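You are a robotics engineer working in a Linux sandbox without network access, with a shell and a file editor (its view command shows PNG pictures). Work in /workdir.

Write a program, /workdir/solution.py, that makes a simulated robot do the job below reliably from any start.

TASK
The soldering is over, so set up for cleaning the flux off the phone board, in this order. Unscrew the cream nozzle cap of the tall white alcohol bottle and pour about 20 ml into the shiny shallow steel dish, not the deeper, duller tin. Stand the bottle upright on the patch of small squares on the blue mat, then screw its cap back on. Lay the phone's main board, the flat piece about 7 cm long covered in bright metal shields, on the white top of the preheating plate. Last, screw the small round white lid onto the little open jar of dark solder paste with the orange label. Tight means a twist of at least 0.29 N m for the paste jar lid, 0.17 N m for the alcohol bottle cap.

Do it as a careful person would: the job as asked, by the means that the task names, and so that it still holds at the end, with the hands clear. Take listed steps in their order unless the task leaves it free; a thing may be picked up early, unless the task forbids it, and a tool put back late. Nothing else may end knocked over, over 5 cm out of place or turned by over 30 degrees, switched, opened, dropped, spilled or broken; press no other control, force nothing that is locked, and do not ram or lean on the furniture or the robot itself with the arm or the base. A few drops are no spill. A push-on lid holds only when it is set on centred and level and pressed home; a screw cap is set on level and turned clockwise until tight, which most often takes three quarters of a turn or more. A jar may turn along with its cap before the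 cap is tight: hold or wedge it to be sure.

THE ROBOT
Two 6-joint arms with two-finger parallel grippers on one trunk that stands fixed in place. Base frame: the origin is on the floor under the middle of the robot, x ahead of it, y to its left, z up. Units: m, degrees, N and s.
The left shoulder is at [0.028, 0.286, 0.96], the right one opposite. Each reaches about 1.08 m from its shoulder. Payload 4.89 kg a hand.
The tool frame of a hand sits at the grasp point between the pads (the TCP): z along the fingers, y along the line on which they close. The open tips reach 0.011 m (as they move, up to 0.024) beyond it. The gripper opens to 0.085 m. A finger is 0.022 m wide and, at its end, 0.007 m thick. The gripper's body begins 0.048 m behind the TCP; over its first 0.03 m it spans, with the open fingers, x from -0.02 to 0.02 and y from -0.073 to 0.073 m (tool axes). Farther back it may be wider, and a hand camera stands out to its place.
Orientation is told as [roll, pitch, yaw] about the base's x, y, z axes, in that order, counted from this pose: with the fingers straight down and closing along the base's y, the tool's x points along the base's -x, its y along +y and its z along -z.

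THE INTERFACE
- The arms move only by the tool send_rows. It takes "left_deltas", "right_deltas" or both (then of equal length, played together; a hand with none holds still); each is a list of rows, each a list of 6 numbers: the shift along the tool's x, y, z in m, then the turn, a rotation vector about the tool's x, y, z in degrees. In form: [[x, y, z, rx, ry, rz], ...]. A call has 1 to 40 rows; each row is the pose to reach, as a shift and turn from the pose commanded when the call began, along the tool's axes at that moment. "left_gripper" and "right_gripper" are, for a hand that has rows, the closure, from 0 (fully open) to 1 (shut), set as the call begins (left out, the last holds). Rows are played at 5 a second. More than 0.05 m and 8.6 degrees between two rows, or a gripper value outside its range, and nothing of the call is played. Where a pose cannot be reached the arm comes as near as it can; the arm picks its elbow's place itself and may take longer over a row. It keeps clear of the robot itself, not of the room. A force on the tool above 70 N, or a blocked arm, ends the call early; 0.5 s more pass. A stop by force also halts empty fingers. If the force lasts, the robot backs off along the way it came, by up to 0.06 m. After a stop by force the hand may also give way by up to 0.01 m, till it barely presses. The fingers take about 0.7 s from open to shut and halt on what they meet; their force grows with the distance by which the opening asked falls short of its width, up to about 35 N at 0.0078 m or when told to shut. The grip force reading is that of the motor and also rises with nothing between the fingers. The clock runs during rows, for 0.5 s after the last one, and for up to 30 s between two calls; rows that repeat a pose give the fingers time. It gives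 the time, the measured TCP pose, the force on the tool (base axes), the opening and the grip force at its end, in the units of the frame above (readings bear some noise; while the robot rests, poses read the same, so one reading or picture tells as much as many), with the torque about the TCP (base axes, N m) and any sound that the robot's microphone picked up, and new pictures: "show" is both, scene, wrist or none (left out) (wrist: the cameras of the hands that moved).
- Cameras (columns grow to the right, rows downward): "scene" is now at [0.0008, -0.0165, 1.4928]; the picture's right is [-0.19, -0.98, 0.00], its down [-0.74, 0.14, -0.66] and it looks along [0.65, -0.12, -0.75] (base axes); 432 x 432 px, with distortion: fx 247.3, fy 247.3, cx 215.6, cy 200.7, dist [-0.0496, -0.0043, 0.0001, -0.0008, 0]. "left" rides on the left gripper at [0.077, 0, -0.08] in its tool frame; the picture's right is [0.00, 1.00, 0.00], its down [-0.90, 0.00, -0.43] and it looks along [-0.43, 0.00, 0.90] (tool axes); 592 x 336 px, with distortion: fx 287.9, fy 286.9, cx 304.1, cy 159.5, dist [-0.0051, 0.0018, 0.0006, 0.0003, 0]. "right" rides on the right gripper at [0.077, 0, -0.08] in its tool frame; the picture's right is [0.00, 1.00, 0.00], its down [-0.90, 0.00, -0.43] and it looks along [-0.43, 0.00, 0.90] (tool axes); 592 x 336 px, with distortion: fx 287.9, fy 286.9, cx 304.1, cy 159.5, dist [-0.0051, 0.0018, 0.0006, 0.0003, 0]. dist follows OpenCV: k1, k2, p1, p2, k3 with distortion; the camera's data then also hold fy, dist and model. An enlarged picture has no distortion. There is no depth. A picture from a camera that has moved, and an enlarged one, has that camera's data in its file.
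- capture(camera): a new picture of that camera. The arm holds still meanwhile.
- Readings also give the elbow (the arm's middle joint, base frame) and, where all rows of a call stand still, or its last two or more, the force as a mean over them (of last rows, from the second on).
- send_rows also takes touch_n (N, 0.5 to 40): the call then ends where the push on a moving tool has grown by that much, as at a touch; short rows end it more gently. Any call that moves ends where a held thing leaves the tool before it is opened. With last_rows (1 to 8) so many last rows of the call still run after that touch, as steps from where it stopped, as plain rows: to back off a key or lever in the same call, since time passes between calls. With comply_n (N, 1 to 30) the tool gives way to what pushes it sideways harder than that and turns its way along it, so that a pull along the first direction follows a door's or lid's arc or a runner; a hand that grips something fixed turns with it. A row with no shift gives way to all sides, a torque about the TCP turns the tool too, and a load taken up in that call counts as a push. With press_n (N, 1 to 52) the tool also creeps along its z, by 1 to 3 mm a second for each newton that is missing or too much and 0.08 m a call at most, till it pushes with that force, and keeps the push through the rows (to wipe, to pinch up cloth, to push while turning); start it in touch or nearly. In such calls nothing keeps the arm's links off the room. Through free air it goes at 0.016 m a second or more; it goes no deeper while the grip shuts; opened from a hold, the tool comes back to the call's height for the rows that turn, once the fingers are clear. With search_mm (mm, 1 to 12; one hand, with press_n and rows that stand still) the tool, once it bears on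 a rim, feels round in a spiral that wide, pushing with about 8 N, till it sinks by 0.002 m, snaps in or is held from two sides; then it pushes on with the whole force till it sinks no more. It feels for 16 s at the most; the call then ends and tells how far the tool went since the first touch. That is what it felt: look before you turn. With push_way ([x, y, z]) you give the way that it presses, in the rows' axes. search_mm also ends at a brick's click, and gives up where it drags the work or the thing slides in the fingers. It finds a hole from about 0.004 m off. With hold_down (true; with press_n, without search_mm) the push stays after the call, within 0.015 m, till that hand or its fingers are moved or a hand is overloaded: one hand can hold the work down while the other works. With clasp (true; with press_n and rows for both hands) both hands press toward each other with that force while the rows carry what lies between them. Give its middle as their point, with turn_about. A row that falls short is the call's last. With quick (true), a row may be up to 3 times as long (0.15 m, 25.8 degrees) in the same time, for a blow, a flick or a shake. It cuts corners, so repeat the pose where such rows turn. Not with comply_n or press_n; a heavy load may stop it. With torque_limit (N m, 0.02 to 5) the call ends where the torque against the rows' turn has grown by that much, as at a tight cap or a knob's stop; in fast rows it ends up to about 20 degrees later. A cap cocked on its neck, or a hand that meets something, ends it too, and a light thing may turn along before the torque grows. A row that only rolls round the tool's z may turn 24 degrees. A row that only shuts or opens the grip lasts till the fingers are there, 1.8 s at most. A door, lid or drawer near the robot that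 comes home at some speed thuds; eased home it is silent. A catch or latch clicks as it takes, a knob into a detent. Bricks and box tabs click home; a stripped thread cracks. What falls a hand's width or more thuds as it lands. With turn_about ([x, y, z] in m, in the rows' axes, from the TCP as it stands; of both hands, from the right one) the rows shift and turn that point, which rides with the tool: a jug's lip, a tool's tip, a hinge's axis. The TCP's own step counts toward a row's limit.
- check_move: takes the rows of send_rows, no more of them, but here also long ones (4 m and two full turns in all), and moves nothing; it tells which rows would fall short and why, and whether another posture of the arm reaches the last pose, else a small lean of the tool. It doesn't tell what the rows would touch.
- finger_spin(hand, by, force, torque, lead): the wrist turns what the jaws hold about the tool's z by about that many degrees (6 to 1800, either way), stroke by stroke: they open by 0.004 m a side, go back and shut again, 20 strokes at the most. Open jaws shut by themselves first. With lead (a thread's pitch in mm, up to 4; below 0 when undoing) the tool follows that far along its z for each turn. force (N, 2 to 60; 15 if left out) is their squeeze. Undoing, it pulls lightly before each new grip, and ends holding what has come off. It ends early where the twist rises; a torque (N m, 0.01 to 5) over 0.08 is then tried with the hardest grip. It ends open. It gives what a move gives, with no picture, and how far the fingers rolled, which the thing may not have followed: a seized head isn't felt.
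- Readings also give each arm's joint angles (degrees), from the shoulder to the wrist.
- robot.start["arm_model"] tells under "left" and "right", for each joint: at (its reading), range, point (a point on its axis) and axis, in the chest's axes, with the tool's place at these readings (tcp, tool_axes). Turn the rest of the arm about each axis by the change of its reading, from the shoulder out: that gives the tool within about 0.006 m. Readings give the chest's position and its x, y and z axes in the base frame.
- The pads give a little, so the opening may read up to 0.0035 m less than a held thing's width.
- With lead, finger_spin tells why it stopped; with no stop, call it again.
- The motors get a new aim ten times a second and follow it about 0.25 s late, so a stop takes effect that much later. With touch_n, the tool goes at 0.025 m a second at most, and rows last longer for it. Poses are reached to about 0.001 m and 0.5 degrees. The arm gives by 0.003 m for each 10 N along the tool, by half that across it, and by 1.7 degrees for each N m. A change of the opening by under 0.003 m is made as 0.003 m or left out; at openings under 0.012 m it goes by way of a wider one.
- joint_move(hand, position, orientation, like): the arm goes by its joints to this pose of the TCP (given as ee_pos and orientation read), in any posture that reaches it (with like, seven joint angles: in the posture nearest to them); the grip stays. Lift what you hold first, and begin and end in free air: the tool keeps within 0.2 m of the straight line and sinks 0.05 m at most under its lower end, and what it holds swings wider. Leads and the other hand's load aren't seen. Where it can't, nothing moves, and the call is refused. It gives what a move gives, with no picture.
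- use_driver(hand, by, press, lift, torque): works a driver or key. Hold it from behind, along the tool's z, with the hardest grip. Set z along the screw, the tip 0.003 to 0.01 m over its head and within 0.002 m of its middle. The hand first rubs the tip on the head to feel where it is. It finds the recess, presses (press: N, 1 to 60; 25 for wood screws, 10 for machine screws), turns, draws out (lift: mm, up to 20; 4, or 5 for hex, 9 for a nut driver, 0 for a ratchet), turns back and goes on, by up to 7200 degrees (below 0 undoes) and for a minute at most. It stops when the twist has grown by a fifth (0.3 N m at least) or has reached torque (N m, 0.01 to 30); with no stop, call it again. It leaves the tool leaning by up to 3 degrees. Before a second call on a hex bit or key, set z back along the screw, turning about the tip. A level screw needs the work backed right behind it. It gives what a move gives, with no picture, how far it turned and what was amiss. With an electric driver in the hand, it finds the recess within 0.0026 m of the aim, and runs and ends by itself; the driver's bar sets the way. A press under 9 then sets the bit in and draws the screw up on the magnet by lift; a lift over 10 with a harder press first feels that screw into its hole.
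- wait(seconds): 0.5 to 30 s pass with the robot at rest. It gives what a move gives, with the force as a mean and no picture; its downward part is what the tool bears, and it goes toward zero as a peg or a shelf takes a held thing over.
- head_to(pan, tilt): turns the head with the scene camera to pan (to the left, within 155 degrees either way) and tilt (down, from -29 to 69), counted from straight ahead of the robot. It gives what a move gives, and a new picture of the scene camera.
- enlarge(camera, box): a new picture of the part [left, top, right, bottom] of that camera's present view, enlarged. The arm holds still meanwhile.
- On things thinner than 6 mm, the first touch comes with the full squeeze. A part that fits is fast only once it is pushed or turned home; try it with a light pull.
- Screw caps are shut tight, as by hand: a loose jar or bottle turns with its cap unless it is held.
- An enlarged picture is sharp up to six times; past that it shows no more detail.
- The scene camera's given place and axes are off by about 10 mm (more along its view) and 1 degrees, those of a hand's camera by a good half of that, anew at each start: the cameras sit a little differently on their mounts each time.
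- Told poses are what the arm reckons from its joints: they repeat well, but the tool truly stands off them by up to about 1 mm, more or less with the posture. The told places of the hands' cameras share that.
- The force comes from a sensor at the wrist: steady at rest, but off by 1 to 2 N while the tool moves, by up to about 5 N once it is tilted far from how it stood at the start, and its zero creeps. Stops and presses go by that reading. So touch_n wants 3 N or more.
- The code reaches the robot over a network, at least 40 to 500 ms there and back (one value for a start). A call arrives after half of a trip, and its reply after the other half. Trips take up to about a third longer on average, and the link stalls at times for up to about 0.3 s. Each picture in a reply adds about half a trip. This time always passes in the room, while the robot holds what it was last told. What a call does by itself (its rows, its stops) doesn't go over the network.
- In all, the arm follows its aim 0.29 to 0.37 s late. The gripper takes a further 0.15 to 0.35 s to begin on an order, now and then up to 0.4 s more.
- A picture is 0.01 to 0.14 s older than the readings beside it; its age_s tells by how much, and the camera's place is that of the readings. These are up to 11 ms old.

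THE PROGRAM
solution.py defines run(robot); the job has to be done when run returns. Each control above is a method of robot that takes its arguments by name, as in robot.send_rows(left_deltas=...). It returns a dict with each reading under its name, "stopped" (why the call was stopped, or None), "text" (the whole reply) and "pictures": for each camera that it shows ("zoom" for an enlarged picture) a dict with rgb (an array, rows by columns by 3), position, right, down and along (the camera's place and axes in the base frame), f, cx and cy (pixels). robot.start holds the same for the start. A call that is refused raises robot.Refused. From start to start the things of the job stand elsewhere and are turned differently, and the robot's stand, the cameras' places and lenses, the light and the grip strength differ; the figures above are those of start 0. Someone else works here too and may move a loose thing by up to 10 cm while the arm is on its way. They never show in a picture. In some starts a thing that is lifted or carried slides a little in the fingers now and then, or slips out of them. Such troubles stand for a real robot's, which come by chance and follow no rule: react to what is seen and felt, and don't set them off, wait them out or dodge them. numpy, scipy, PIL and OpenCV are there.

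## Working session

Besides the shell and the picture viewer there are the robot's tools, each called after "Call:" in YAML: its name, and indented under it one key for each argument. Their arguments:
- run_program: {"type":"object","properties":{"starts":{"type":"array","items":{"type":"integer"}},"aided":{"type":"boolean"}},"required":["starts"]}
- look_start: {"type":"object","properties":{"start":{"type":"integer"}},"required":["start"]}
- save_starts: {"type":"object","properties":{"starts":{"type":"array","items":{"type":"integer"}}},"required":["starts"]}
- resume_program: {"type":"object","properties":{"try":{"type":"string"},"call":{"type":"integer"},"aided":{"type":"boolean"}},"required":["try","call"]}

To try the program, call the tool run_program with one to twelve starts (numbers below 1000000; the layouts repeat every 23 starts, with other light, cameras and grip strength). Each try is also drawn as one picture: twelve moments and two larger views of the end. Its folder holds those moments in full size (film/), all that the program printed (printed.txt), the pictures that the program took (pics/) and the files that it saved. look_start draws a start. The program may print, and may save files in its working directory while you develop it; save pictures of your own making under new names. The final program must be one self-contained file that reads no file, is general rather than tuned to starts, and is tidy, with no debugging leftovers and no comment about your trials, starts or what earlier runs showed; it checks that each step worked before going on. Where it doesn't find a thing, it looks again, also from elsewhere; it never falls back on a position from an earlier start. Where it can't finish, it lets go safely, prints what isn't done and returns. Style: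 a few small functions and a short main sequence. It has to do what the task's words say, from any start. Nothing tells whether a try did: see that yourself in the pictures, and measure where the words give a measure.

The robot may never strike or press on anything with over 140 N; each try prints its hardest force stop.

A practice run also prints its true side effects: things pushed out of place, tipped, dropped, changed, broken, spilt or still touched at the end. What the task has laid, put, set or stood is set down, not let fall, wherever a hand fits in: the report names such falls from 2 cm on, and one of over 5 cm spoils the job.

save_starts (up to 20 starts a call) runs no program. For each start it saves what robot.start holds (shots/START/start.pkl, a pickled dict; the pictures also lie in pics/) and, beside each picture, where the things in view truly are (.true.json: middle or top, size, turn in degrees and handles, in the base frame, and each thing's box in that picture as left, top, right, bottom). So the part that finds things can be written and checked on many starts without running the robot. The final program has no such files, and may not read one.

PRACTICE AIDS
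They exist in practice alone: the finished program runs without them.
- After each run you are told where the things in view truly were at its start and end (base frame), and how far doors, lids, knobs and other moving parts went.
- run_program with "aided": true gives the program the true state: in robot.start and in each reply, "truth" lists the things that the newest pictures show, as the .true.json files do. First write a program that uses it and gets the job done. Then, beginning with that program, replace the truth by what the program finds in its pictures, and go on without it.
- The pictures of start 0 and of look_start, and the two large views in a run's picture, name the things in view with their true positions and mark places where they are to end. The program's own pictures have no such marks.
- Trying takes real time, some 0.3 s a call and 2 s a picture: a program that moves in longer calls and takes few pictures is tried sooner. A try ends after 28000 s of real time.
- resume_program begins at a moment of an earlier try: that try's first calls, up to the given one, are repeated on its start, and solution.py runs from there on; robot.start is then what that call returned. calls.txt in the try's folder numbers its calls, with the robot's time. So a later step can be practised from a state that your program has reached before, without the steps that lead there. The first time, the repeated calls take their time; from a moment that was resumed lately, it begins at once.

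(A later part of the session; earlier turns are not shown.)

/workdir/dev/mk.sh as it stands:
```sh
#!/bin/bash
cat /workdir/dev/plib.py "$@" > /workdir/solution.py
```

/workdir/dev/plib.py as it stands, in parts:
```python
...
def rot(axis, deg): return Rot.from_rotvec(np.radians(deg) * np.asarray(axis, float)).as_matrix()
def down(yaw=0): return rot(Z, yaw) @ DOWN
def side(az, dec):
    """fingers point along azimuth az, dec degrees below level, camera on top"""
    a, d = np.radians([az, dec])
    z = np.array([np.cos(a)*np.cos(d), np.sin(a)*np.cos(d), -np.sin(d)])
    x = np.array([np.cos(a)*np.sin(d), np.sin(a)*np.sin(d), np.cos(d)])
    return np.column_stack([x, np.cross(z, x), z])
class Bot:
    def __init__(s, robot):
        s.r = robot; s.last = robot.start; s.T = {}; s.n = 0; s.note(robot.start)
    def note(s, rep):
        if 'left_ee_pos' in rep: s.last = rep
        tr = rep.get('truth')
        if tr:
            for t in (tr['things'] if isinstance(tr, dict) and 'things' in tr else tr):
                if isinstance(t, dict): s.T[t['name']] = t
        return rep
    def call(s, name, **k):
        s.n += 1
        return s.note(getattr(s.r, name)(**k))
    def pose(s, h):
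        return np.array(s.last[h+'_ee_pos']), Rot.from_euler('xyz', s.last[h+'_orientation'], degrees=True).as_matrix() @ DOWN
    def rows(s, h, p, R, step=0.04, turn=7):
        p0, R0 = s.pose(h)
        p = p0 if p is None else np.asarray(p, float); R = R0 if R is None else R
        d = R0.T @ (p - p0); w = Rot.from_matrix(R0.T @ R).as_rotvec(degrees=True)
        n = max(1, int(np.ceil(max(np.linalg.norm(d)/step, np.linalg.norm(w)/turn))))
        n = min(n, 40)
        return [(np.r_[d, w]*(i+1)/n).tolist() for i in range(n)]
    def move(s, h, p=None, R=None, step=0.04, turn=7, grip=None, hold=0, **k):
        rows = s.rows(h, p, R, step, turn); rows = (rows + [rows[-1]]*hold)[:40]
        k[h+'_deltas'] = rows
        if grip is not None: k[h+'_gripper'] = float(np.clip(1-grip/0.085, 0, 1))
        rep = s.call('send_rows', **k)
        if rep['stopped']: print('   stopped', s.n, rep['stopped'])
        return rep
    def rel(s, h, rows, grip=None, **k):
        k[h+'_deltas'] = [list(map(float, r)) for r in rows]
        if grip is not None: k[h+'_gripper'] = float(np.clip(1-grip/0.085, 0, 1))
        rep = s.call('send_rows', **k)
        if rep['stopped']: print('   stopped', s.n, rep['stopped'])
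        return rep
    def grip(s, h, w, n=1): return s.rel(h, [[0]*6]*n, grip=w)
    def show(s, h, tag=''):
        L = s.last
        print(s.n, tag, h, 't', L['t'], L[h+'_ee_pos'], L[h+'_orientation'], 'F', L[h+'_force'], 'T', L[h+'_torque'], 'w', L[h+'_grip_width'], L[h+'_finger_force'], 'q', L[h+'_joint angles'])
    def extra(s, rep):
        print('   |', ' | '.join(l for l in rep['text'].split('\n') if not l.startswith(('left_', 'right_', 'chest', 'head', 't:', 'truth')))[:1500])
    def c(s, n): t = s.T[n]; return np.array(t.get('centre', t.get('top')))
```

```bash
cd /workdir/runs/004_start0; ls . pics; head -c 3500 printed.txt; cat calls.txt | cut -c1-200 | head -20; cat > /workdir/dev/mont.py <<'E'
import sys
from PIL import Image, ImageDraw
def mont(files, out, cols=3, h=336):
    ims=[Image.open(f).convert('RGB') if isinstance(f,str) else Image.fromarray(f) for f in files]
    ims=[i.resize((int(i.width*h/i.height),h),Image.LANCZOS) for i in ims]
    for i,f in zip(ims,files):
        if isinstance(f,str): ImageDraw.Draw(i).text((3,3),'/'.join(f.split('/')[-3::2]),fill=(255,0,0))
    rows=[ims[i:i+cols] for i in range(0,len(ims),cols)]
    W=Image.new('RGB',(max(sum(i.width for i in r) for r in rows),h*len(rows)))
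    for y,r in enumerate(rows):
        x=0
        for i in r: W.paste(i,(x,y*h)); x+=i.width
    W.save(out)
if __name__=='__main__':
    mont(sys.argv[3:], '/workdir/dev/m.png', int(sys.argv[1]), int(sys.argv[2]))
E
python3 /workdir/dev/mont.py 3 400 pics/*.png; python3 -c "
from PIL import Image;import glob
for f in sorted(glob.glob('pics/*.png')): print(f,Image.open(f).size)"; cat pics/*zoom.json
```

```text
.:
calls.txt
film
film.png
pics
printed.txt
solution.py

pics:
000_left.json
000_left.png
000_right.json
000_right.png
000_scene.json
000_scene.png
006_right.json
006_right.png
006_scene.json
006_scene.png
007_zoom.json
007_zoom.png
008_zoom.json
008_zoom.png
009_right.json
009_right.png
009_scene.json
009_scene.png
013_left.json
013_left.png
013_scene.json
013_scene.png
014_zoom.json
014_zoom.png
015_right.json
015_right.png
<class 'list'> [{'name': 'alcohol bottle', 'centre': [0.468, -0.113, 0.803], 'size': [0.039, 0.039, 0.106], 'yaw': 81.0, 'tilt': 0, 'foot_top_z': [0.75, 0.856]}, {'name': 'steel dipping dish', 'centre': [0.625, -0.109, 0.764], 'size': [0.072, 0.07, 0.028], 'yaw': -157.0, 'tilt': 0, 'foot_top_z': [0.75, 0.778]}, {'name': 'mat screw grid', 'top': [0.549, 0.074, 0.753], 'size': [0.09, 0.17], 'yaw': -90.0}, {'name': 'phone main board', 'centre': [0.57, -0.258, 0.751], 'size': [0.04, 0.062, 0.003], 'yaw': -22.0, 'tilt': 0, 'foot_top_z': [0.75, 0.753]}, {'name': 'preheating plate top', 'top': [0.805, -0.16, 0.829] ['Refused', 'start']
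t: 2.6
left_ee_pos: [0.5873, 0.1585, 1.0471]
left_orientation: [0.0, 0.0, 0.0]
left_force: [0.0, -0.2, -0.1]
left_mean force: [0.04, -0.06, -0.06]
left_torque: [0.02, 0.0, 0.0]
left_grip_width: 0.0852
left_finger_force: 0.1
left_joint angles: [13.2, 12.3, 0.0, 90.4, 102.7, 90.0, 13.2]
left_elbow: [0.1472, 0.3932, 1.3749]
right_ee_pos: [0.6257, -0.4123, 1.0135]
right_orientation: [0.0, 0.0, 0.0]
right_force: [0.0, -0.2, 0.0]
right_mean force: [-0.01, 0.02, -0.01]
right_torque: [0.04, 0.01, 0.0]
right_grip_width: 0.0852
right_finger_force: 0.1
right_joint angles: [-12.9, 10.5, 0.0, 97.7, 108.2, 90.0, -12.9]
right_elbow: [0.1371, -0.4299, 1.3779]
chest position: [0.0001, -0.0, 0.96]
chest axes: [[1.0, 0.0, 0.0], [0.0, 1.0, 0.0], [0.0, 0.0, 1.0]]
head pan, tilt: [-10.8, 48.5]
2  left t 4.5 [0.4999, 0.3002, 1.0498] [-0.2, -0.1, 0.0] F [-0.2, -0.2, 0.0] T [0.04, -0.02, 0.0] w 0.0852 0.1 q [-2.0, -6.3, 0.0, 109.7, 103.5, 89.8, -1.9]
3  right t 8.1 [0.468, -0.2335, 0.9998] [0.1, -0.1, -89.9] F [0.2, 0.0, -0.7] T [0.01, 0.0, 0.0] w 0.0852 0.0 q [7.3, -5.0, 0.0, 116.2, 111.3, 90.1, 97.1]
4  right t 11.2 [0.4682, -0.233, 0.95] [-0.3, 69.8, -90.2] F [-0.8, 0.5, 2.1] T [-0.41, -0.04, -0.15] w 0.0852 0.0 q [-24.7, 5.7, 0.0, 128.7, 85.6, 31.6, 36.8]
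5  right t 12.7 [0.4679, -0.2116, 0.8401] [-0.2, 75.4, -90.3] F [-1.0, 0.2, 1.0] T [-0.27, -0.03, -0.18] w 0.0852 0.0 q [-22.8, 24.8, 0.0, 132.5, 101.3, 26.8, 31.2]
8  right t 15.5 [0.4678, -0.1216, 0.8099] [-0.6, 75.2, -90.7] F [-0.6, 0.4, 1.2] T [-0.27, -0.02, -0.14] w 0.0852 0.1 q [-10.0, 34.0, 0.0, 135.9, 136.9, 17.8, 55.8]
9  left t 19.3 [0.5324, 0.1419, 1.0005] [0.2, -0.3, 89.8] F [-0.3, 0.4, -0.5] T [-0.08, -0.03, 0.02] w 0.0852 0.1 q [16.4, 8.8, 0.0, 101.6, 110.2, 90.2, 106.3]
10  left t 22.4 [0.5317, 0.1714, 0.9] [-0.4, 70.2, 89.6] F [0.5, -0.6, 2.1] T [0.48, 0.02, -0.04] w 0.0852 0.1 q [-13.9, 20.0, 0.0, 125.1, 111.4, 24.0, 53.7]
11  left t 24.5 [0.5326, 0.1816, 0.7999] [-0.2, 72.0, 90.0] F [1.0, -0.8, 2.5] T [0.56, 0.02, -0.12] w 0.0852 0.0 q [-15.5, 35.2, 0.0, 125.4, 121.5, 23.5, 48.3]
14  right t 27.1 [0.4678, -0.1218, 0.8099] [-0.3, 75.2, -90.5] F [-0.8, 0.6, 1.0] T [-0.25, -0.03, -0.16] w 0.0852 0.0 q [-10.0, 34.1, 0.0, 136.0, 137.0, 17.7, 55.8]
15  right t 28.9 [0.4678, -0.1218, 0.8099] [-0.3, 75.2, -90.5] F [-0.9, 0.4, 1.0] T [-0.26, -0.03, -0.17] w 0.0852 0.1 q [-10.0, 34.1, 0.0, 136.0, 137.0, 17.7, 55.8]
16  right t 30.6 [0.4678, -0.1218, 0.8099] [-0.3, 75.2, -90.5] F [-0.9, 0.1, 0.8] T [-0.23, -0.03, -0.18] w 0.0852 0.1 q [-10.0, 34.1, 0.0, 136.0, 137.0, 17.7, 55.8]
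17  right t 32.3 [0.4678, -0.1218, 0.8099] [-0.3, 75.2, -90.5] F [-0.7, 0.4, 1.0] T [-0.25, -0.03, -0.15] w 0.0852 0.1 q [-10.0, 34.1, 0.0, 136.0, 137.0, 17.7, 55.8]
18  right t 34.1 [0.4678, -0.1218, 0.8099] [-0.3, 75.2, -90.5] F [-0.8, 0.2, 0.9] T [-0.24, -0.03, -0.17] w 0.0852 0.0 q [-10.0, 34.1, 1 2.6 s wait
2 4.5 s send_rows
3 8.1 s send_rows
4 11.2 s send_rows
5 12.7 s send_rows
6 13.1 s enlarge
7 13.5 s enlarge
8 15.5 s send_rows
9 19.3 s send_rows
10 22.4 s send_rows
11 24.5 s send_rows
12 25.0 s enlarge
13 25.3 s capture
14 27.1 s wait
15 28.9 s wait
16 30.6 s wait
17 32.3 s wait
18 34.1 s wait
19 44.8 s wait
20 55.5 s wait
pics/000_left.png (592, 336)
pics/000_right.png (592, 336)
pics/000_scene.png (432, 432)
pics/006_right.png (592, 336)
pics/006_scene.png (432, 432)
pics/007_zoom.png (592, 335)
pics/008_zoom.png (432, 432)
pics/009_right.png (592, 336)
pics/009_scene.png (432, 432)
pics/013_left.png (592, 336)
pics/013_scene.png (432, 432)
pics/014_zoom.png (592, 335)
pics/015_right.png (592, 336)
{"position": [0.4673, -0.2698, 0.9355], "right": [1.0, -0.0011, 0.0013], "down": [0.0003, -0.6449, -0.7643], "along": [0.0018, 0.7643, -0.6449], "f": 478.7, "cx": 302.9, "cy": 266.9, "age_s": 0.041}{"position": [0.0008, -0.0165, 1.4928], "right": [-0.1868, -0.9824, 0.0], "down": [-0.7362, 0.14, -0.6621], "along": [0.6505, -0.1237, -0.7494], "f": 747.4, "cx": 47.3, "cy": 155.9, "age_s": 0.044}{"position": [0.533, 0.2332, 0.8987], "right": [-1.0, -0.0049, -0.0025], "down": [-0.0016, 0.69, -0.7238], "along": [0.0053, -0.7237, -0.69], "f": 532.9, "cx": 285.0, "cy": 147.8, "age_s": 0.041}
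```

View /workdir/dev/m.png

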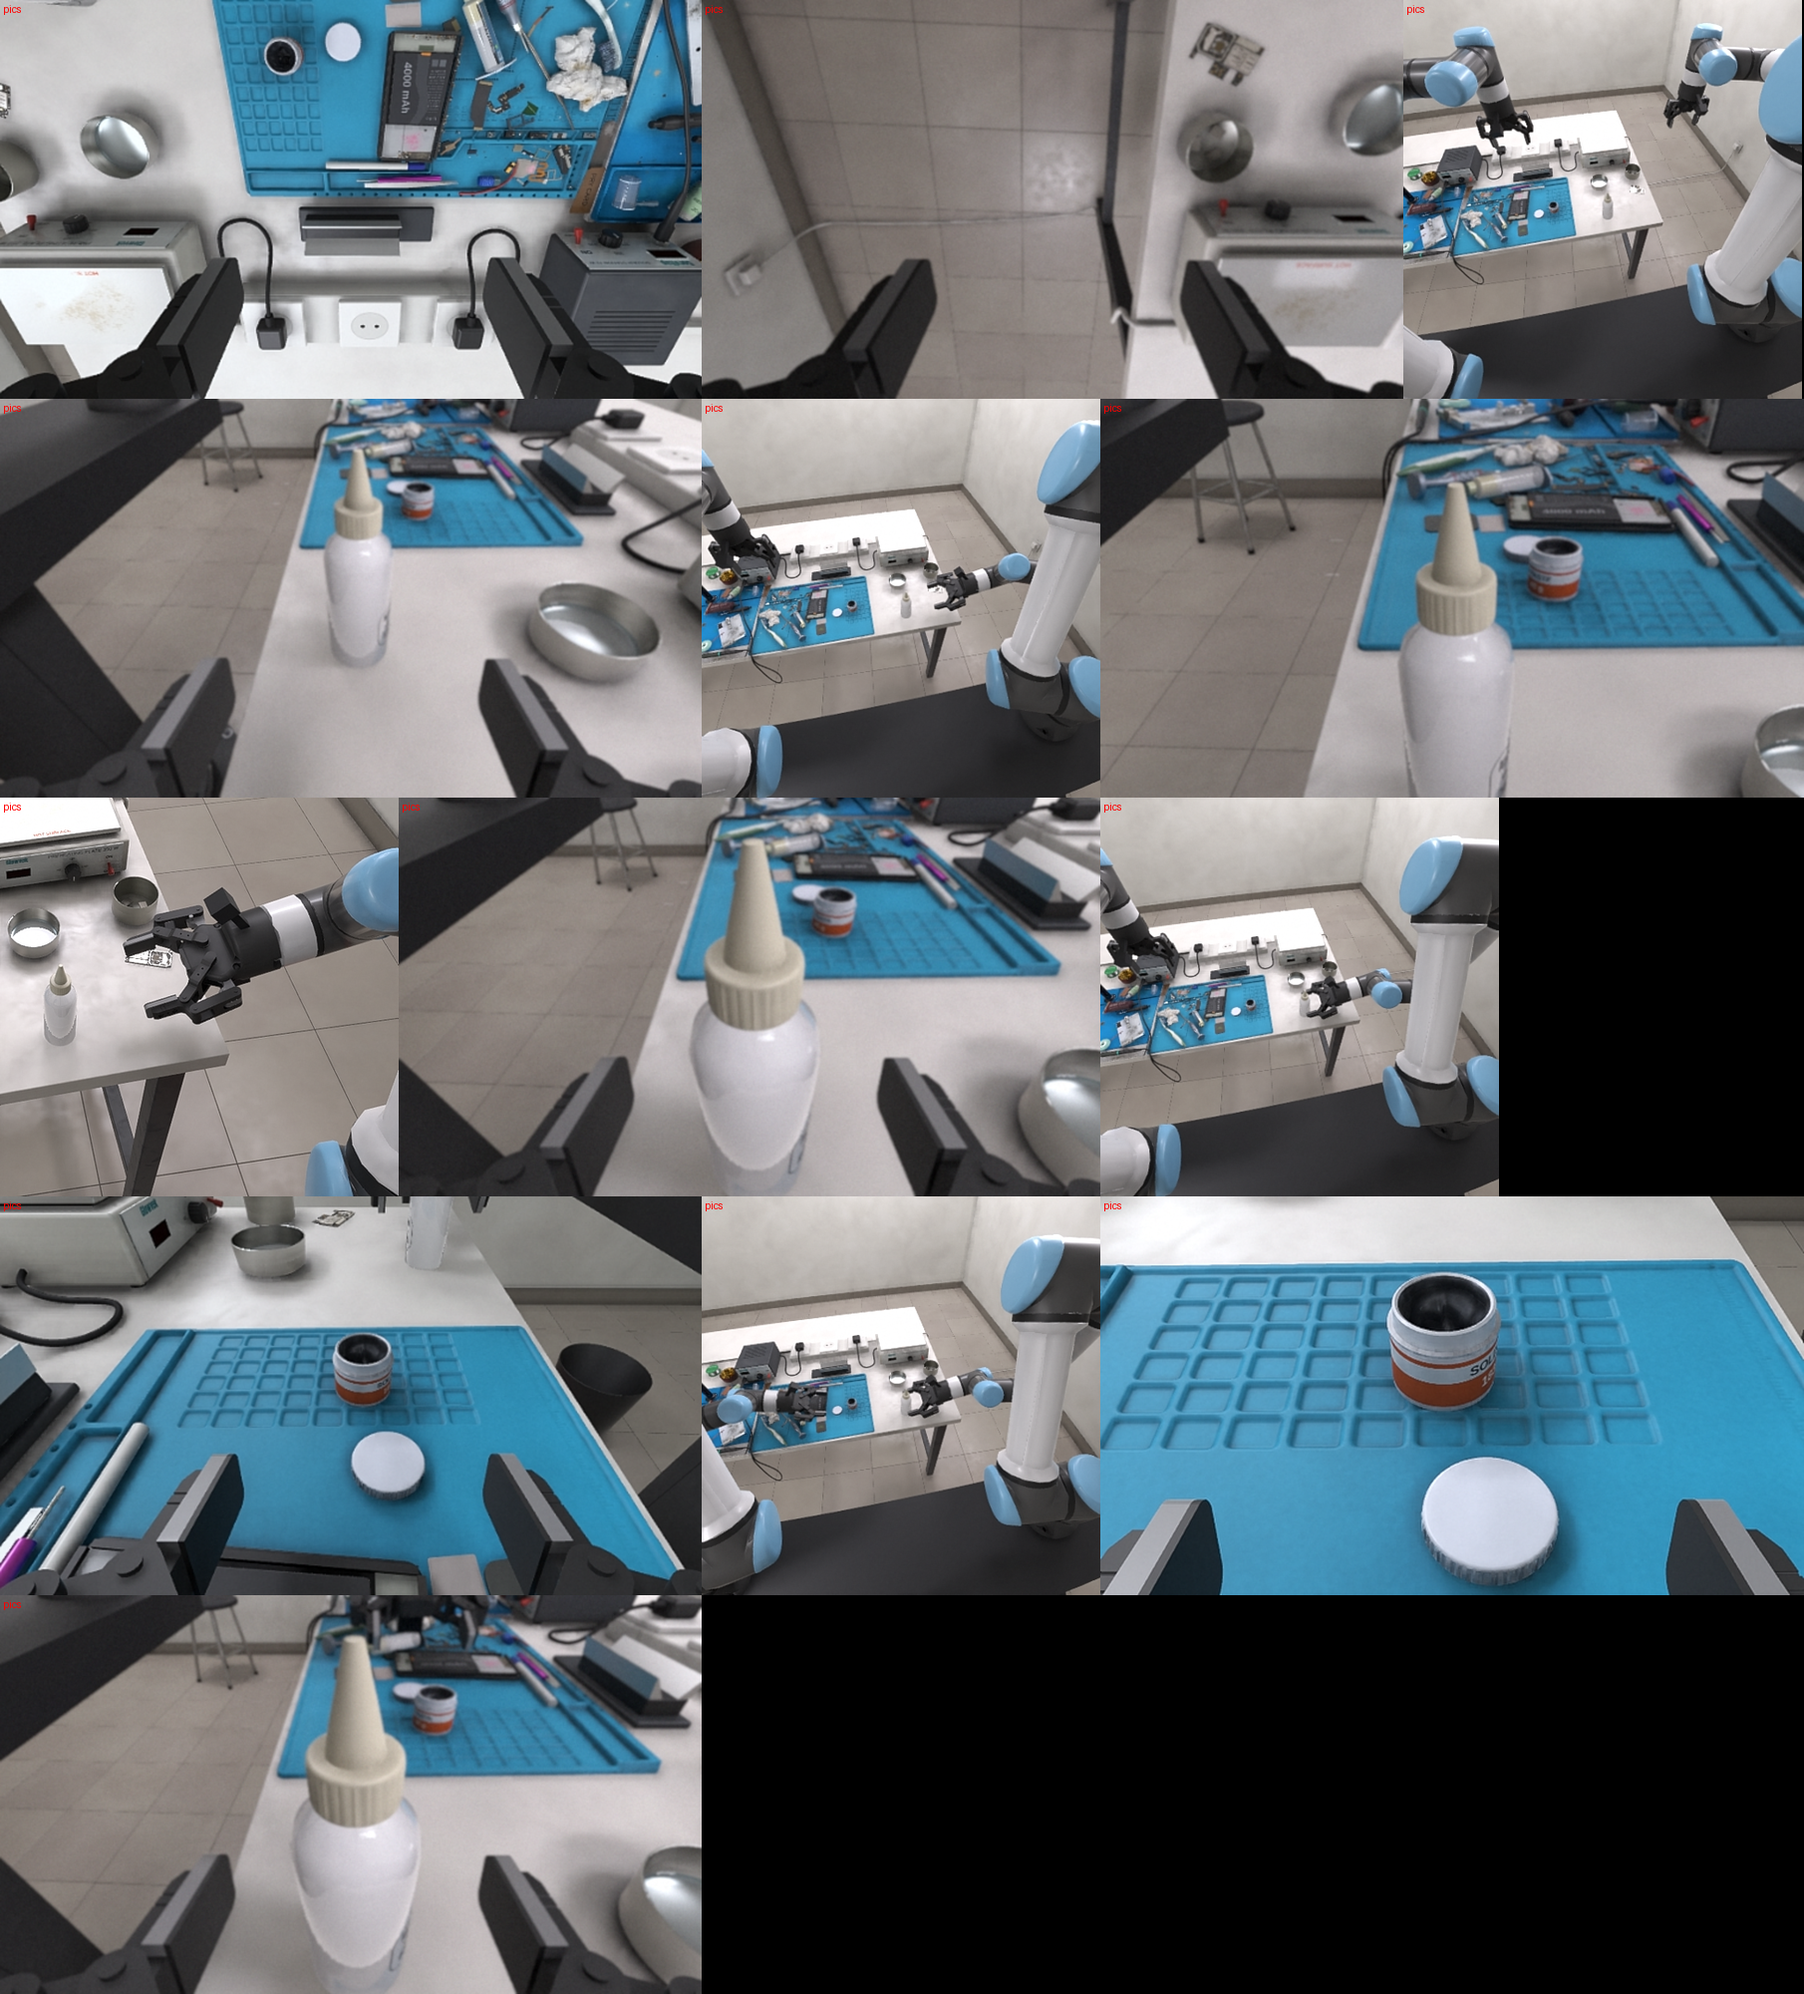

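```bash
cd /workdir/dev; python3 - <<'E'
s=open('plib.py').read()
s=s.replace("s.n = 0; s.note(robot.start)","s.n = 0; s.note(robot.start); s.cmd = {h: s.pose(h) for h in ('left','right')}")
s=s.replace("p0, R0 = s.pose(h)\n        p = p0","p0, R0 = s.cmd[h]\n        p = p0")
a=s.index("    def move("); b=s.index("    def grip(")
s=s[:a]+'''    def move(s, h, p=None, R=None, step=0.04, turn=7, grip=None, hold=0, **k):
        rows = s.rows(h, p, R, step, turn); rows = (rows + [rows[-1]]*hold)[:40]
        return s.rel(h, rows, grip, **k)
    def sync(s, h, wait=0.5):
        if wait: s.call('wait', seconds=wait)
        s.cmd[h] = s.pose(h)
    def rel(s, h, rows, grip=None, **k):
        k[h+'_deltas'] = [list(map(float, r)) for r in rows]
        if grip is not None: k[h+'_gripper'] = float(np.clip(1-grip/0.085, 0, 1))
        rep = s.call('send_rows', **k)
        if rep['stopped']: print('   stopped', s.n, rep['stopped'])
        if rep['stopped'] or 'press_n' in k or 'comply_n' in k: s.cmd[h] = s.pose(h)
        else:
            p, R = s.cmd[h]; r = np.array(rows[-1], float)
            s.cmd[h] = p + R @ r[:3], R @ Rot.from_rotvec(r[3:], degrees=True).as_matrix()
        return rep
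    def path(s, h, poses, **k):
        p0, R0 = s.cmd[h]
        return s.rel(h, [np.r_[R0.T @ (p-p0), Rot.from_matrix(R0.T @ R).as_rotvec(degrees=True)] for p, R in poses], **k)
    def spin(s, h, **k):
        rep = s.call('finger_spin', hand=h, **k); s.extra(rep); s.show(h, 'spin'); s.cmd[h] = s.pose(h); return rep
    def tr(s, *names):
        for n in names: print('     T', {k: v for k, v in s.T.get(n, {}).items() if k != 'size'})
'''+s[b:]
open('plib.py','w').write(s)
E
cat > p2.py <<'E'
def run(robot):
    b = Bot(robot)
    B = b.c('alcohol bottle'); J = b.c('solder paste jar')
    for w in (0.07,0.06,0.05,0.04,0.03,0.02,0.05):
        b.grip('left', w); print(w, b.last['left_grip_width'], b.last['t'])
    b.move('left', [0.5, 0.3, 1.05], down(-90)); b.show('left')
    b.move('right', [B[0], B[1]-0.12, 1.0], down(-90))
    b.move('right', [B[0], B[1]-0.12, 0.95], side(90, 20))
    b.move('right', [B[0], B[1]-0.1, 0.83], side(90, 15), grip=0.065); b.show('right')
    b.move('right', [B[0], B[1]-0.008, 0.805], side(90, 15), step=0.02); b.show('right')
    b.grip('right', 0.0); b.show('right')
    b.call('capture', camera='right'); b.tr('alcohol bottle', 'alcohol bottle cap')
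    b.move('left', [B[0], B[1], 0.97]); b.show('left')
    b.move('left', [B[0], B[1], 0.91], step=0.02, show='both'); b.show('left')
    b.extra(b.call('check_move', left_deltas=[[0,0,0.04,0,0,0]]+[[0,0,0.04,0,0,a] for a in range(-10,-181,-10)]))
    b.extra(b.call('check_move', left_deltas=[[0,0,0.04,0,0,0]]+[[0,0,0.04,0,0,a] for a in range(10,181,10)]))
    b.move('left', [B[0], B[1], 0.869], step=0.01, show='both'); b.show('left')
    b.call('capture', camera='right')
    b.call('enlarge', camera='scene', box=[180, 170, 280, 270])
    r = b.spin('left', by=-720, lead=-3, force=30)
    print({k: v for k, v in r.items() if not k.startswith(('left_','right_','truth','text'))})
    b.call('capture', camera='right'); b.tr('alcohol bottle', 'alcohol bottle cap')
    b.call('enlarge', camera='scene', box=[180, 170, 280, 270])
E
./mk.sh p2.py
```

```text
(no output)
```

Call:
run_program:
  starts: [0]
  aided: true

```text
start 0: the program ran to its end; ended at 69 s after 24 calls; force stops 0; side effects: alcohol bottle is still touched; alcohol bottle/cap is still touched; picture: runs/005_start0/film.png
truly, at the start (base frame, m): alcohol bottle middle [0.468, -0.113, 0.803], turned 81.0 degrees; steel dipping dish middle [0.625, -0.109, 0.764], turned -157.0 degrees; mat screw grid top [0.549, 0.074, 0.753], turned -90.0 degrees; phone main board middle [0.57, -0.258, 0.751], turned -22.0 degrees; preheating plate top top [0.805, -0.16, 0.829], turned -90.0 degrees; solder paste jar middle [0.532, 0.082, 0.768], turned -82.0 degrees; scrap shield middle [0.655, -0.274, 0.755], turned 0.0 degrees; scrap tin middle [0.655, -0.26, 0.768], turned -90.0 degrees; phone battery middle [0.567, 0.22, 0.76], turned -91.0 degrees; opened phone middle [0.579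, 0.218, 0.757], turned -91.0 degrees; paste jar lid middle [0.52, 0.14, 0.757], turned -90.0 degrees; marker pen middle [0.653, 0.172, 0.757], turned -1.0 degrees; scrap shield middle [0.643, -0.253, 0.755], turned -120.0 degrees; marker pen cap middle [0.653, 0.222, 0.757], turned -1.0 degrees; scrap shield middle [0.667, -0.253, 0.755], turned 120.0 degrees; purple screwdriver middle [0.671, 0.203, 0.757], turned 2.0 degrees
truly, at the end (base frame, m): alcohol bottle middle [0.468, -0.113, 0.803], turned 81.0 degrees; steel dipping dish middle [0.625, -0.109, 0.764], turned -157.0 degrees; mat screw grid top [0.549, 0.074, 0.753], turned -90.0 degrees; phone main board middle [0.57, -0.258, 0.751], turned -22.0 degrees; solder paste jar middle [0.532, 0.082, 0.768], turned -82.0 degrees; alcohol bottle cap middle [0.468, -0.112, 0.873], turned 103.0 degrees; scrap tin middle [0.655, -0.26, 0.768], turned -90.0 degrees; scrap shield middle [0.667, -0.253, 0.755], turned 120.0 degrees; scrap shield middle [0.655, -0.274, 0.755], turned 0.0 degrees; plate temperature dial middle [0.72, -0.184, 0.779], turned to 0.0 degrees (shut 0.0, open 270.0); paste jar lid middle [0.52, 0.14, 0.757], turned -90.0 degrees; preheating plate switch middle [0.717, -0.24, 0.775], turned to -0.0 degrees (shut 0.0, open 44.0); stencil case middle [0.462, 0.2, 0.754], turned -90.0 degrees; plastic pry pick middle [0.495, 0.2, 0.753], turned -90.0 degrees; preheating plate cord middle [0.781, 0.006, 0.766]; preheating plate middle [0.804, -0.16, 0.789], turned -90.0 degrees
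truly, parts that move: preheating plate switch turns from 0 (shut) to 44 (open) degrees: -0 at the start, -0 to -0 on the way, -0 at the end; plate temperature dial turns from 0 (shut) to 270 (open) degrees: 0 at the start, 0 to 0 on the way, 0 at the end
0.07 0.0704 1.2
0.06 0.0604 2.7
0.05 0.0504 4.2
0.04 0.0404 5.5
0.03 0.0304 6.9
0.02 0.0204 8.4
0.05 0.0504 9.9
8  left t 13.4 [0.5002, 0.3005, 1.0501] [-0.2, -0.3, -90.1] F [-0.2, -0.9, 0.1] T [0.13, -0.03, 0.0] w 0.0504 0.0 q [-2.0, -6.1, 0.0, 109.4, 103.1, 89.8, -92.1]
11  right t 21.9 [0.4682, -0.2135, 0.8294] [-0.1, 75.0, -89.9] F [-0.9, 0.4, 1.4] T [-0.32, -0.01, -0.17] w 0.0652 0.0 q [-22.9, 26.5, 0.0, 132.4, 103.3, 27.3, 31.3]
12  right t 23.8 [0.4684, -0.1212, 0.8053] [-0.1, 74.9, -89.9] F [-0.9, 0.2, 1.4] T [-0.3, -0.03, -0.18] w 0.0652 0.2 q [-9.8, 34.8, 0.0, 135.5, 137.5, 18.1, 55.9]
13  right t 26.2 [0.4683, -0.1213, 0.8052] [-0.1, 74.9, -89.9] F [-0.6, 0.3, 1.7] T [-0.31, -0.03, -0.17] w 0.0388 35.3 q [-9.8, 34.8, 0.0, 135.6, 137.6, 18.0, 55.9]
     T {'name': 'alcohol bottle', 'centre': [0.468, -0.113, 0.803], 'yaw': 81.0, 'tilt': 0, 'foot_top_z': [0.75, 0.856]}
     T {'name': 'alcohol bottle cap', 'centre': [0.468, -0.113, 0.865], 'yaw': 81.0, 'tilt': 0, 'foot_top_z': [0.845, 0.885]}
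15  left t 29.7 [0.4682, -0.1133, 0.9701] [-0.2, 0.0, -90.0] F [-0.9, 0.2, 0.3] T [-0.06, -0.11, 0.01] w 0.0504 0.1 q [41.0, 26.3, 0.0, 82.9, 109.1, 89.8, -49.0]
16  left t 31.2 [0.4678, -0.1128, 0.91] [-0.2, -0.2, -90.0] F [0.2, -0.1, 0.5] T [0.0, 0.04, 0.0] w 0.0504 0.1 q [40.9, 29.4, 0.0, 87.6, 116.9, 89.7, -49.1]
   | every row is in reach
   | left hand would fall short: row 14, 15, 16, 17, 18, 19 (row 14: joint 6 at its end (1 is at the shoulder); short by 0.002 m and 3.0 degrees; another posture of the arm reaches the last pose)
19  left t 33.8 [0.4682, -0.1128, 0.8693] [-0.2, -0.2, -90.0] F [-0.4, -1.1, 0.8] T [0.15, -0.05, 0.01] w 0.0504 0.1 q [40.9, 32.1, 0.0, 90.0, 122.1, 89.7, -49.1]
   | fingers rolled: -381.0 | strokes: 4 | stopped: it has come off its thread and is still held
22 spin left t 68.0 [0.4683, -0.1132, 0.8784] [-0.4, -0.4, 110.4] F [0.0, -0.9, -0.3] T [0.12, 0.01, 0.0] w 0.0244 34.9 q [41.3, 31.6, 0.0, 89.3, 120.7, 90.6, 151.7]
{'stopped': 'it has come off its thread and is still held', 't': 68.0, 'chest position': [0.0001, -0.0, 0.96], 'chest axes': [[1.0, 0.0, 0.0], [0.0, 1.0, 0.0], [0.0, 0.0, 1.0]], 'head pan, tilt': [-10.8, 48.5], 'fingers rolled': -381.0, 'strokes': 4, 'pictures': {}}
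     T {'name': 'alcohol bottle', 'centre': [0.468, -0.113, 0.803], 'yaw': 81.0, 'tilt': 0, 'foot_top_z': [0.75, 0.856]}
     T {'name': 'alcohol bottle cap', 'centre': [0.468, -0.112, 0.873], 'yaw': 103.0, 'tilt': 0, 'foot_top_z': [0.853, 0.893]}
```

```bash
cd /workdir/runs/; cd $(ls -d 0* | tail -1); pwd; cat printed.txt; python3 /workdir/dev/mont.py 3 336 $(ls pics/*.png | tail -n +4)
```

```text
/workdir/runs/005_start0
0.07 0.0704 1.2
0.06 0.0604 2.7
0.05 0.0504 4.2
0.04 0.0404 5.5
0.03 0.0304 6.9
0.02 0.0204 8.4
0.05 0.0504 9.9
8  left t 13.4 [0.5002, 0.3005, 1.0501] [-0.2, -0.3, -90.1] F [-0.2, -0.9, 0.1] T [0.13, -0.03, 0.0] w 0.0504 0.0 q [-2.0, -6.1, 0.0, 109.4, 103.1, 89.8, -92.1]
11  right t 21.9 [0.4682, -0.2135, 0.8294] [-0.1, 75.0, -89.9] F [-0.9, 0.4, 1.4] T [-0.32, -0.01, -0.17] w 0.0652 0.0 q [-22.9, 26.5, 0.0, 132.4, 103.3, 27.3, 31.3]
12  right t 23.8 [0.4684, -0.1212, 0.8053] [-0.1, 74.9, -89.9] F [-0.9, 0.2, 1.4] T [-0.3, -0.03, -0.18] w 0.0652 0.2 q [-9.8, 34.8, 0.0, 135.5, 137.5, 18.1, 55.9]
13  right t 26.2 [0.4683, -0.1213, 0.8052] [-0.1, 74.9, -89.9] F [-0.6, 0.3, 1.7] T [-0.31, -0.03, -0.17] w 0.0388 35.3 q [-9.8, 34.8, 0.0, 135.6, 137.6, 18.0, 55.9]
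     T {'name': 'alcohol bottle', 'centre': [0.468, -0.113, 0.803], 'yaw': 81.0, 'tilt': 0, 'foot_top_z': [0.75, 0.856]}
     T {'name': 'alcohol bottle cap', 'centre': [0.468, -0.113, 0.865], 'yaw': 81.0, 'tilt': 0, 'foot_top_z': [0.845, 0.885]}
15  left t 29.7 [0.4682, -0.1133, 0.9701] [-0.2, 0.0, -90.0] F [-0.9, 0.2, 0.3] T [-0.06, -0.11, 0.01] w 0.0504 0.1 q [41.0, 26.3, 0.0, 82.9, 109.1, 89.8, -49.0]
16  left t 31.2 [0.4678, -0.1128, 0.91] [-0.2, -0.2, -90.0] F [0.2, -0.1, 0.5] T [0.0, 0.04, 0.0] w 0.0504 0.1 q [40.9, 29.4, 0.0, 87.6, 116.9, 89.7, -49.1]
   | every row is in reach
   | left hand would fall short: row 14, 15, 16, 17, 18, 19 (row 14: joint 6 at its end (1 is at the shoulder); short by 0.002 m and 3.0 degrees; another posture of the arm reaches the last pose)
19  left t 33.8 [0.4682, -0.1128, 0.8693] [-0.2, -0.2, -90.0] F [-0.4, -1.1, 0.8] T [0.15, -0.05, 0.01] w 0.0504 0.1 q [40.9, 32.1, 0.0, 90.0, 122.1, 89.7, -49.1]
   | fingers rolled: -381.0 | strokes: 4 | stopped: it has come off its thread and is still held
22 spin left t 68.0 [0.4683, -0.1132, 0.8784] [-0.4, -0.4, 110.4] F [0.0, -0.9, -0.3] T [0.12, 0.01, 0.0] w 0.0244 34.9 q [41.3, 31.6, 0.0, 89.3, 120.7, 90.6, 151.7]
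{'stopped': 'it has come off its thread and is still held', 't': 68.0, 'chest position': [0.0001, -0.0, 0.96], 'chest axes': [[1.0, 0.0, 0.0], [0.0, 1.0, 0.0], [0.0, 0.0, 1.0]], 'head pan, tilt': [-10.8, 48.5], 'fingers rolled': -381.0, 'strokes': 4, 'pictures': {}}
     T {'name': 'alcohol bottle', 'centre': [0.468, -0.113, 0.803], 'yaw': 81.0, 'tilt': 0, 'foot_top_z': [0.75, 0.856]}
     T {'name': 'alcohol bottle cap', 'centre': [0.468, -0.112, 0.873], 'yaw': 103.0, 'tilt': 0, 'foot_top_z': [0.853, 0.893]}
```

View /workdir/dev/m.png

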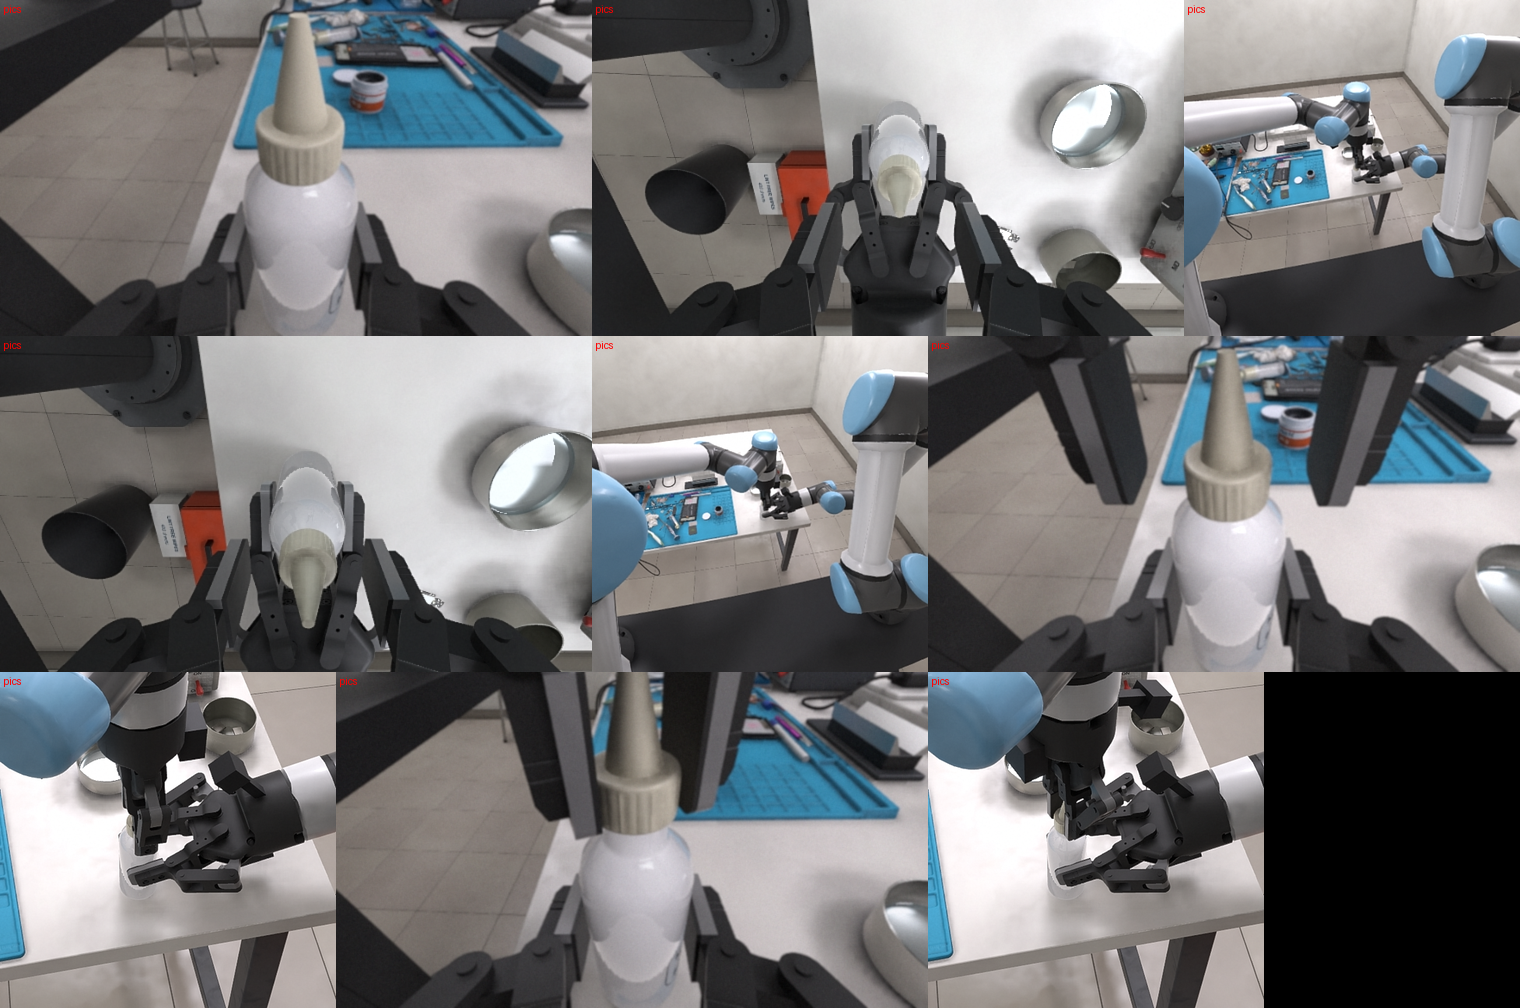

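```bash
cd /workdir/dev; cat > p3.py <<'E'
def weigh(b, s, tag=''):
    r = b.call('wait', seconds=s); print(tag, 't', r['t'], 'R', r['right_mean force'], 'L', r['left_mean force'], r.get('sound'))
    return r
def run(robot):
    b = Bot(robot)
    b.sync('left'); b.sync('right')
    B = np.array([0.468,-0.113,0.75]); D = np.array([0.625,-0.109,0.75])
    p, R = b.cmd['left']
    b.move('left', p+0.06*Z, step=0.015)
    b.move('left', [0.62, 0.13, 0.93], down(-90+360-1e-3) if 0 else down(20))
    b.move('left', [0.62, 0.13, 0.93], down(-90))
    b.move('left', [0.625, 0.06, 0.82], side(-90, 25)); b.show('left')
    b.call('capture', camera='right')
    p0, R0 = b.cmd['right']
    f = np.array([0,1.,0]); lip0 = B+0.106*Z+0.009*f
    b.move('right', p0+0.045*Z, step=0.015)
    for i in range(10): weigh(b, 10, 'up')
    for i in range(6): weigh(b, 30, 'up30')
    def at(th):
        Q = rot(np.cross(Z, f), th); t = np.radians(th)
        lip = D - 0.008*f + Z*(0.045+max(0.106*np.cos(t), 0)+0.0105*np.sin(t))
        return lip+Q@(p0-lip0), Q@R0
    b.move('right', *at(0), step=0.02)
    b.path('right', [at(t) for t in range(5, 46, 5)], show='wrist'); b.show('right')
    for i in range(3): weigh(b, 20, '45')
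    for th in range(50, 96, 3):
        r = b.path('right', [at(th-1.5), at(th)]); b.extra(r)
        r = weigh(b, 3, th); b.extra(r)
        if th > 58:
            b.call('capture', camera='right')
            b.call('enlarge', camera='left', box=[200, 0, 400, 112])
        b.tr('alcohol bottle', 'steel dipping dish')
    b.path('right', [at(t) for t in range(90, 44, -5)], show='wrist'); b.show('right')
    for i in range(3): weigh(b, 20, '45')
E
./mk.sh p3.py
```

```text
(no output)
```

Call:
resume_program:
  try: "005_start0"
  call: 24
  aided: true

```text
start 0: the program ran to its end; ended at 603 s after 91 calls; force stops 0; side effects: alcohol bottle tipped; alcohol bottle/cap tipped; alcohol bottle is still touched; alcohol bottle/cap is still touched; picture: runs/006_start0/film.png
truly, at the start (base frame, m): alcohol bottle middle [0.468, -0.113, 0.803], turned 81.0 degrees; steel dipping dish middle [0.625, -0.109, 0.764], turned -157.0 degrees; mat screw grid top [0.549, 0.074, 0.753], turned -90.0 degrees; phone main board middle [0.57, -0.258, 0.751], turned -22.0 degrees; preheating plate top top [0.805, -0.16, 0.829], turned -90.0 degrees; solder paste jar middle [0.532, 0.082, 0.768], turned -82.0 degrees; scrap shield middle [0.655, -0.274, 0.755], turned 0.0 degrees; scrap tin middle [0.655, -0.26, 0.768], turned -90.0 degrees; phone battery middle [0.567, 0.22, 0.76], turned -91.0 degrees; opened phone middle [0.579, 0.218, 0.757], turned -91.0 degrees; paste jar lid middle [0.52, 0.14, 0.757], turned -90.0 degrees; marker pen middle [0.653, 0.172, 0.757], turned -1.0 degrees; scrap shield middle [0.643, -0.253, 0.755], turned -120.0 degrees; marker pen cap middle [0.653, 0.222, 0.757], turned -1.0 degrees; scrap shield middle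 [0.667, -0.253, 0.755], turned 120.0 degrees; purple screwdriver middle [0.671, 0.203, 0.757], turned 2.0 degrees
truly, at the end (base frame, m): alcohol bottle middle [0.625, -0.161, 0.847], turned 79.0 degrees; steel dipping dish middle [0.625, -0.109, 0.764], turned -157.0 degrees; mat screw grid top [0.549, 0.074, 0.753], turned -90.0 degrees; phone main board middle [0.57, -0.258, 0.751], turned -22.0 degrees; preheating plate top top [0.805, -0.16, 0.829], turned -90.0 degrees; solder paste jar middle [0.532, 0.082, 0.768], turned -82.0 degrees; alcohol bottle cap middle [0.625, 0.056, 0.817], turned 85.0 degrees; plate temperature dial middle [0.72, -0.184, 0.779], turned to 0.0 degrees (shut 0.0, open 270.0); marker pen middle [0.653, 0.172, 0.757], turned -1.0 degrees; scrap tin middle [0.655, -0.26, 0.768], turned -90.0 degrees; preheating plate switch middle [0.717, -0.24, 0.775], turned to -0.0 degrees (shut 0.0, open 44.0); paste jar lid middle [0.52, 0.14, 0.757], turned -90.0 degrees; scrap shield middle [0.655, -0.274, 0.755], turned 0.0 degrees; iron stand middle [0.735, 0.165, 0.772], turned -90.0 degrees; preheating plate cord middle [0.781, 0.006, 0.766]; tweezers arm middle [0.677, 0.211, 0.757], turned to -0.0 degrees (shut 0.0, open 3.0)
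truly, parts that move: preheating plate switch turns from 0 (shut) to 44 (open) degrees: -0 at the start, -0 to -0 on the way, -0 at the end; plate temperature dial turns from 0 (shut) to 270 (open) degrees: 0 at the start, 0 to 0 on the way, 0 at the end; tweezers arm turns from 0 (shut) to 3 (open) degrees: -0 at the start, -0 to -0 on the way, -0 at the end
T {'name': 'alcohol bottle', 'centre': [0.625, -0.17, 0.824], 'yaw': 50.0, 'tilt': 80, 'foot_top_z': [0.793, 0.855]}
     T {'name': 'steel dipping dish', 'centre': [0.625, -0.109, 0.764], 'yaw': -157.0, 'tilt': 0, 'foot_top_z': [0.75, 0.778]}
   | right joints allow a turn about the tool's z of: [70.0, -280.0]
83 t 514.2 R [0.18, 0.03, -0.65] L [0.55, -0.81, 2.1] None
   | 
     T {'name': 'alcohol bottle', 'centre': [0.625, -0.17, 0.821], 'yaw': 42.0, 'tilt': 83, 'foot_top_z': [0.792, 0.849]}
     T {'name': 'steel dipping dish', 'centre': [0.625, -0.109, 0.764], 'yaw': -157.0, 'tilt': 0, 'foot_top_z': [0.75, 0.778]}
   | right joints allow a turn about the tool's z of: [70.0, -280.0]
86 t 520.0 R [0.42, -0.11, -1.23] L [0.58, -0.8, 2.09] None
   | 
     T {'name': 'alcohol bottle', 'centre': [0.625, -0.17, 0.818], 'yaw': 25.0, 'tilt': 86, 'foot_top_z': [0.793, 0.844]}
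     T {'name': 'steel dipping dish', 'centre': [0.625, -0.109, 0.764], 'yaw': -157.0, 'tilt': 0, 'foot_top_z': [0.75, 0.778]}
   | right joints allow a turn about the tool's z of: [60.0, -280.0]
89 t 525.7 R [0.61, 0.26, -1.45] L [0.63, -0.77, 2.09] None
   | 
     T {'name': 'alcohol bottle', 'centre': [0.625, -0.17, 0.815], 'yaw': 7.0, 'tilt': 89, 'foot_top_z': [0.792, 0.838]}
     T {'name': 'steel dipping dish', 'centre': [0.625, -0.109, 0.764], 'yaw': -157.0, 'tilt': 0, 'foot_top_z': [0.75, 0.778]}
   | right joints allow a turn about the tool's z of: [60.0, -280.0]
92 t 531.5 R [0.3, 0.08, -1.41] L [0.64, -0.78, 2.11] None
   | 
     T {'name': 'alcohol bottle', 'centre': [0.625, -0.17, 0.816], 'yaw': -13.0, 'tilt': 92, 'foot_top_z': [0.792, 0.84]}
     T {'name': 'steel dipping dish', 'centre': [0.625, -0.109, 0.764], 'yaw': -157.0, 'tilt': 0, 'foot_top_z': [0.75, 0.778]}
   | right joints allow a turn about the tool's z of: [60.0, -280.0]
95 t 537.2 R [0.59, -0.2, -2.29] L [0.7, -0.78, 2.14] None
   | 
     T {'name': 'alcohol bottle', 'centre': [0.625, -0.169, 0.819], 'yaw': -31.0, 'tilt': 95, 'foot_top_z': [0.793, 0.846]}
     T {'name': 'steel dipping dish', 'centre': [0.625, -0.109, 0.764], 'yaw': -157.0, 'tilt': 0, 'foot_top_z': [0.75, 0.778]}
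88  right t 540.9 [0.6255, -0.165, 0.8541] [0.1, 30.1, -89.8] F [0.5, 0.1, 0.8] T [-0.16, 0.04, -0.01] w 0.0384 34.8 q [0.0, 26.3, 0.0, 108.7, 134.9, 59.9, 89.8]
45 t 561.7 R [0.08, 0.15, 0.68] L [0.61, -0.77, 2.1] None
45 t 582.5 R [0.03, 0.21, 0.65] L [0.64, -0.77, 2.13] None
45 t 603.2 R [0.14, 0.21, 0.69] L [0.65, -0.77, 2.11] None
```

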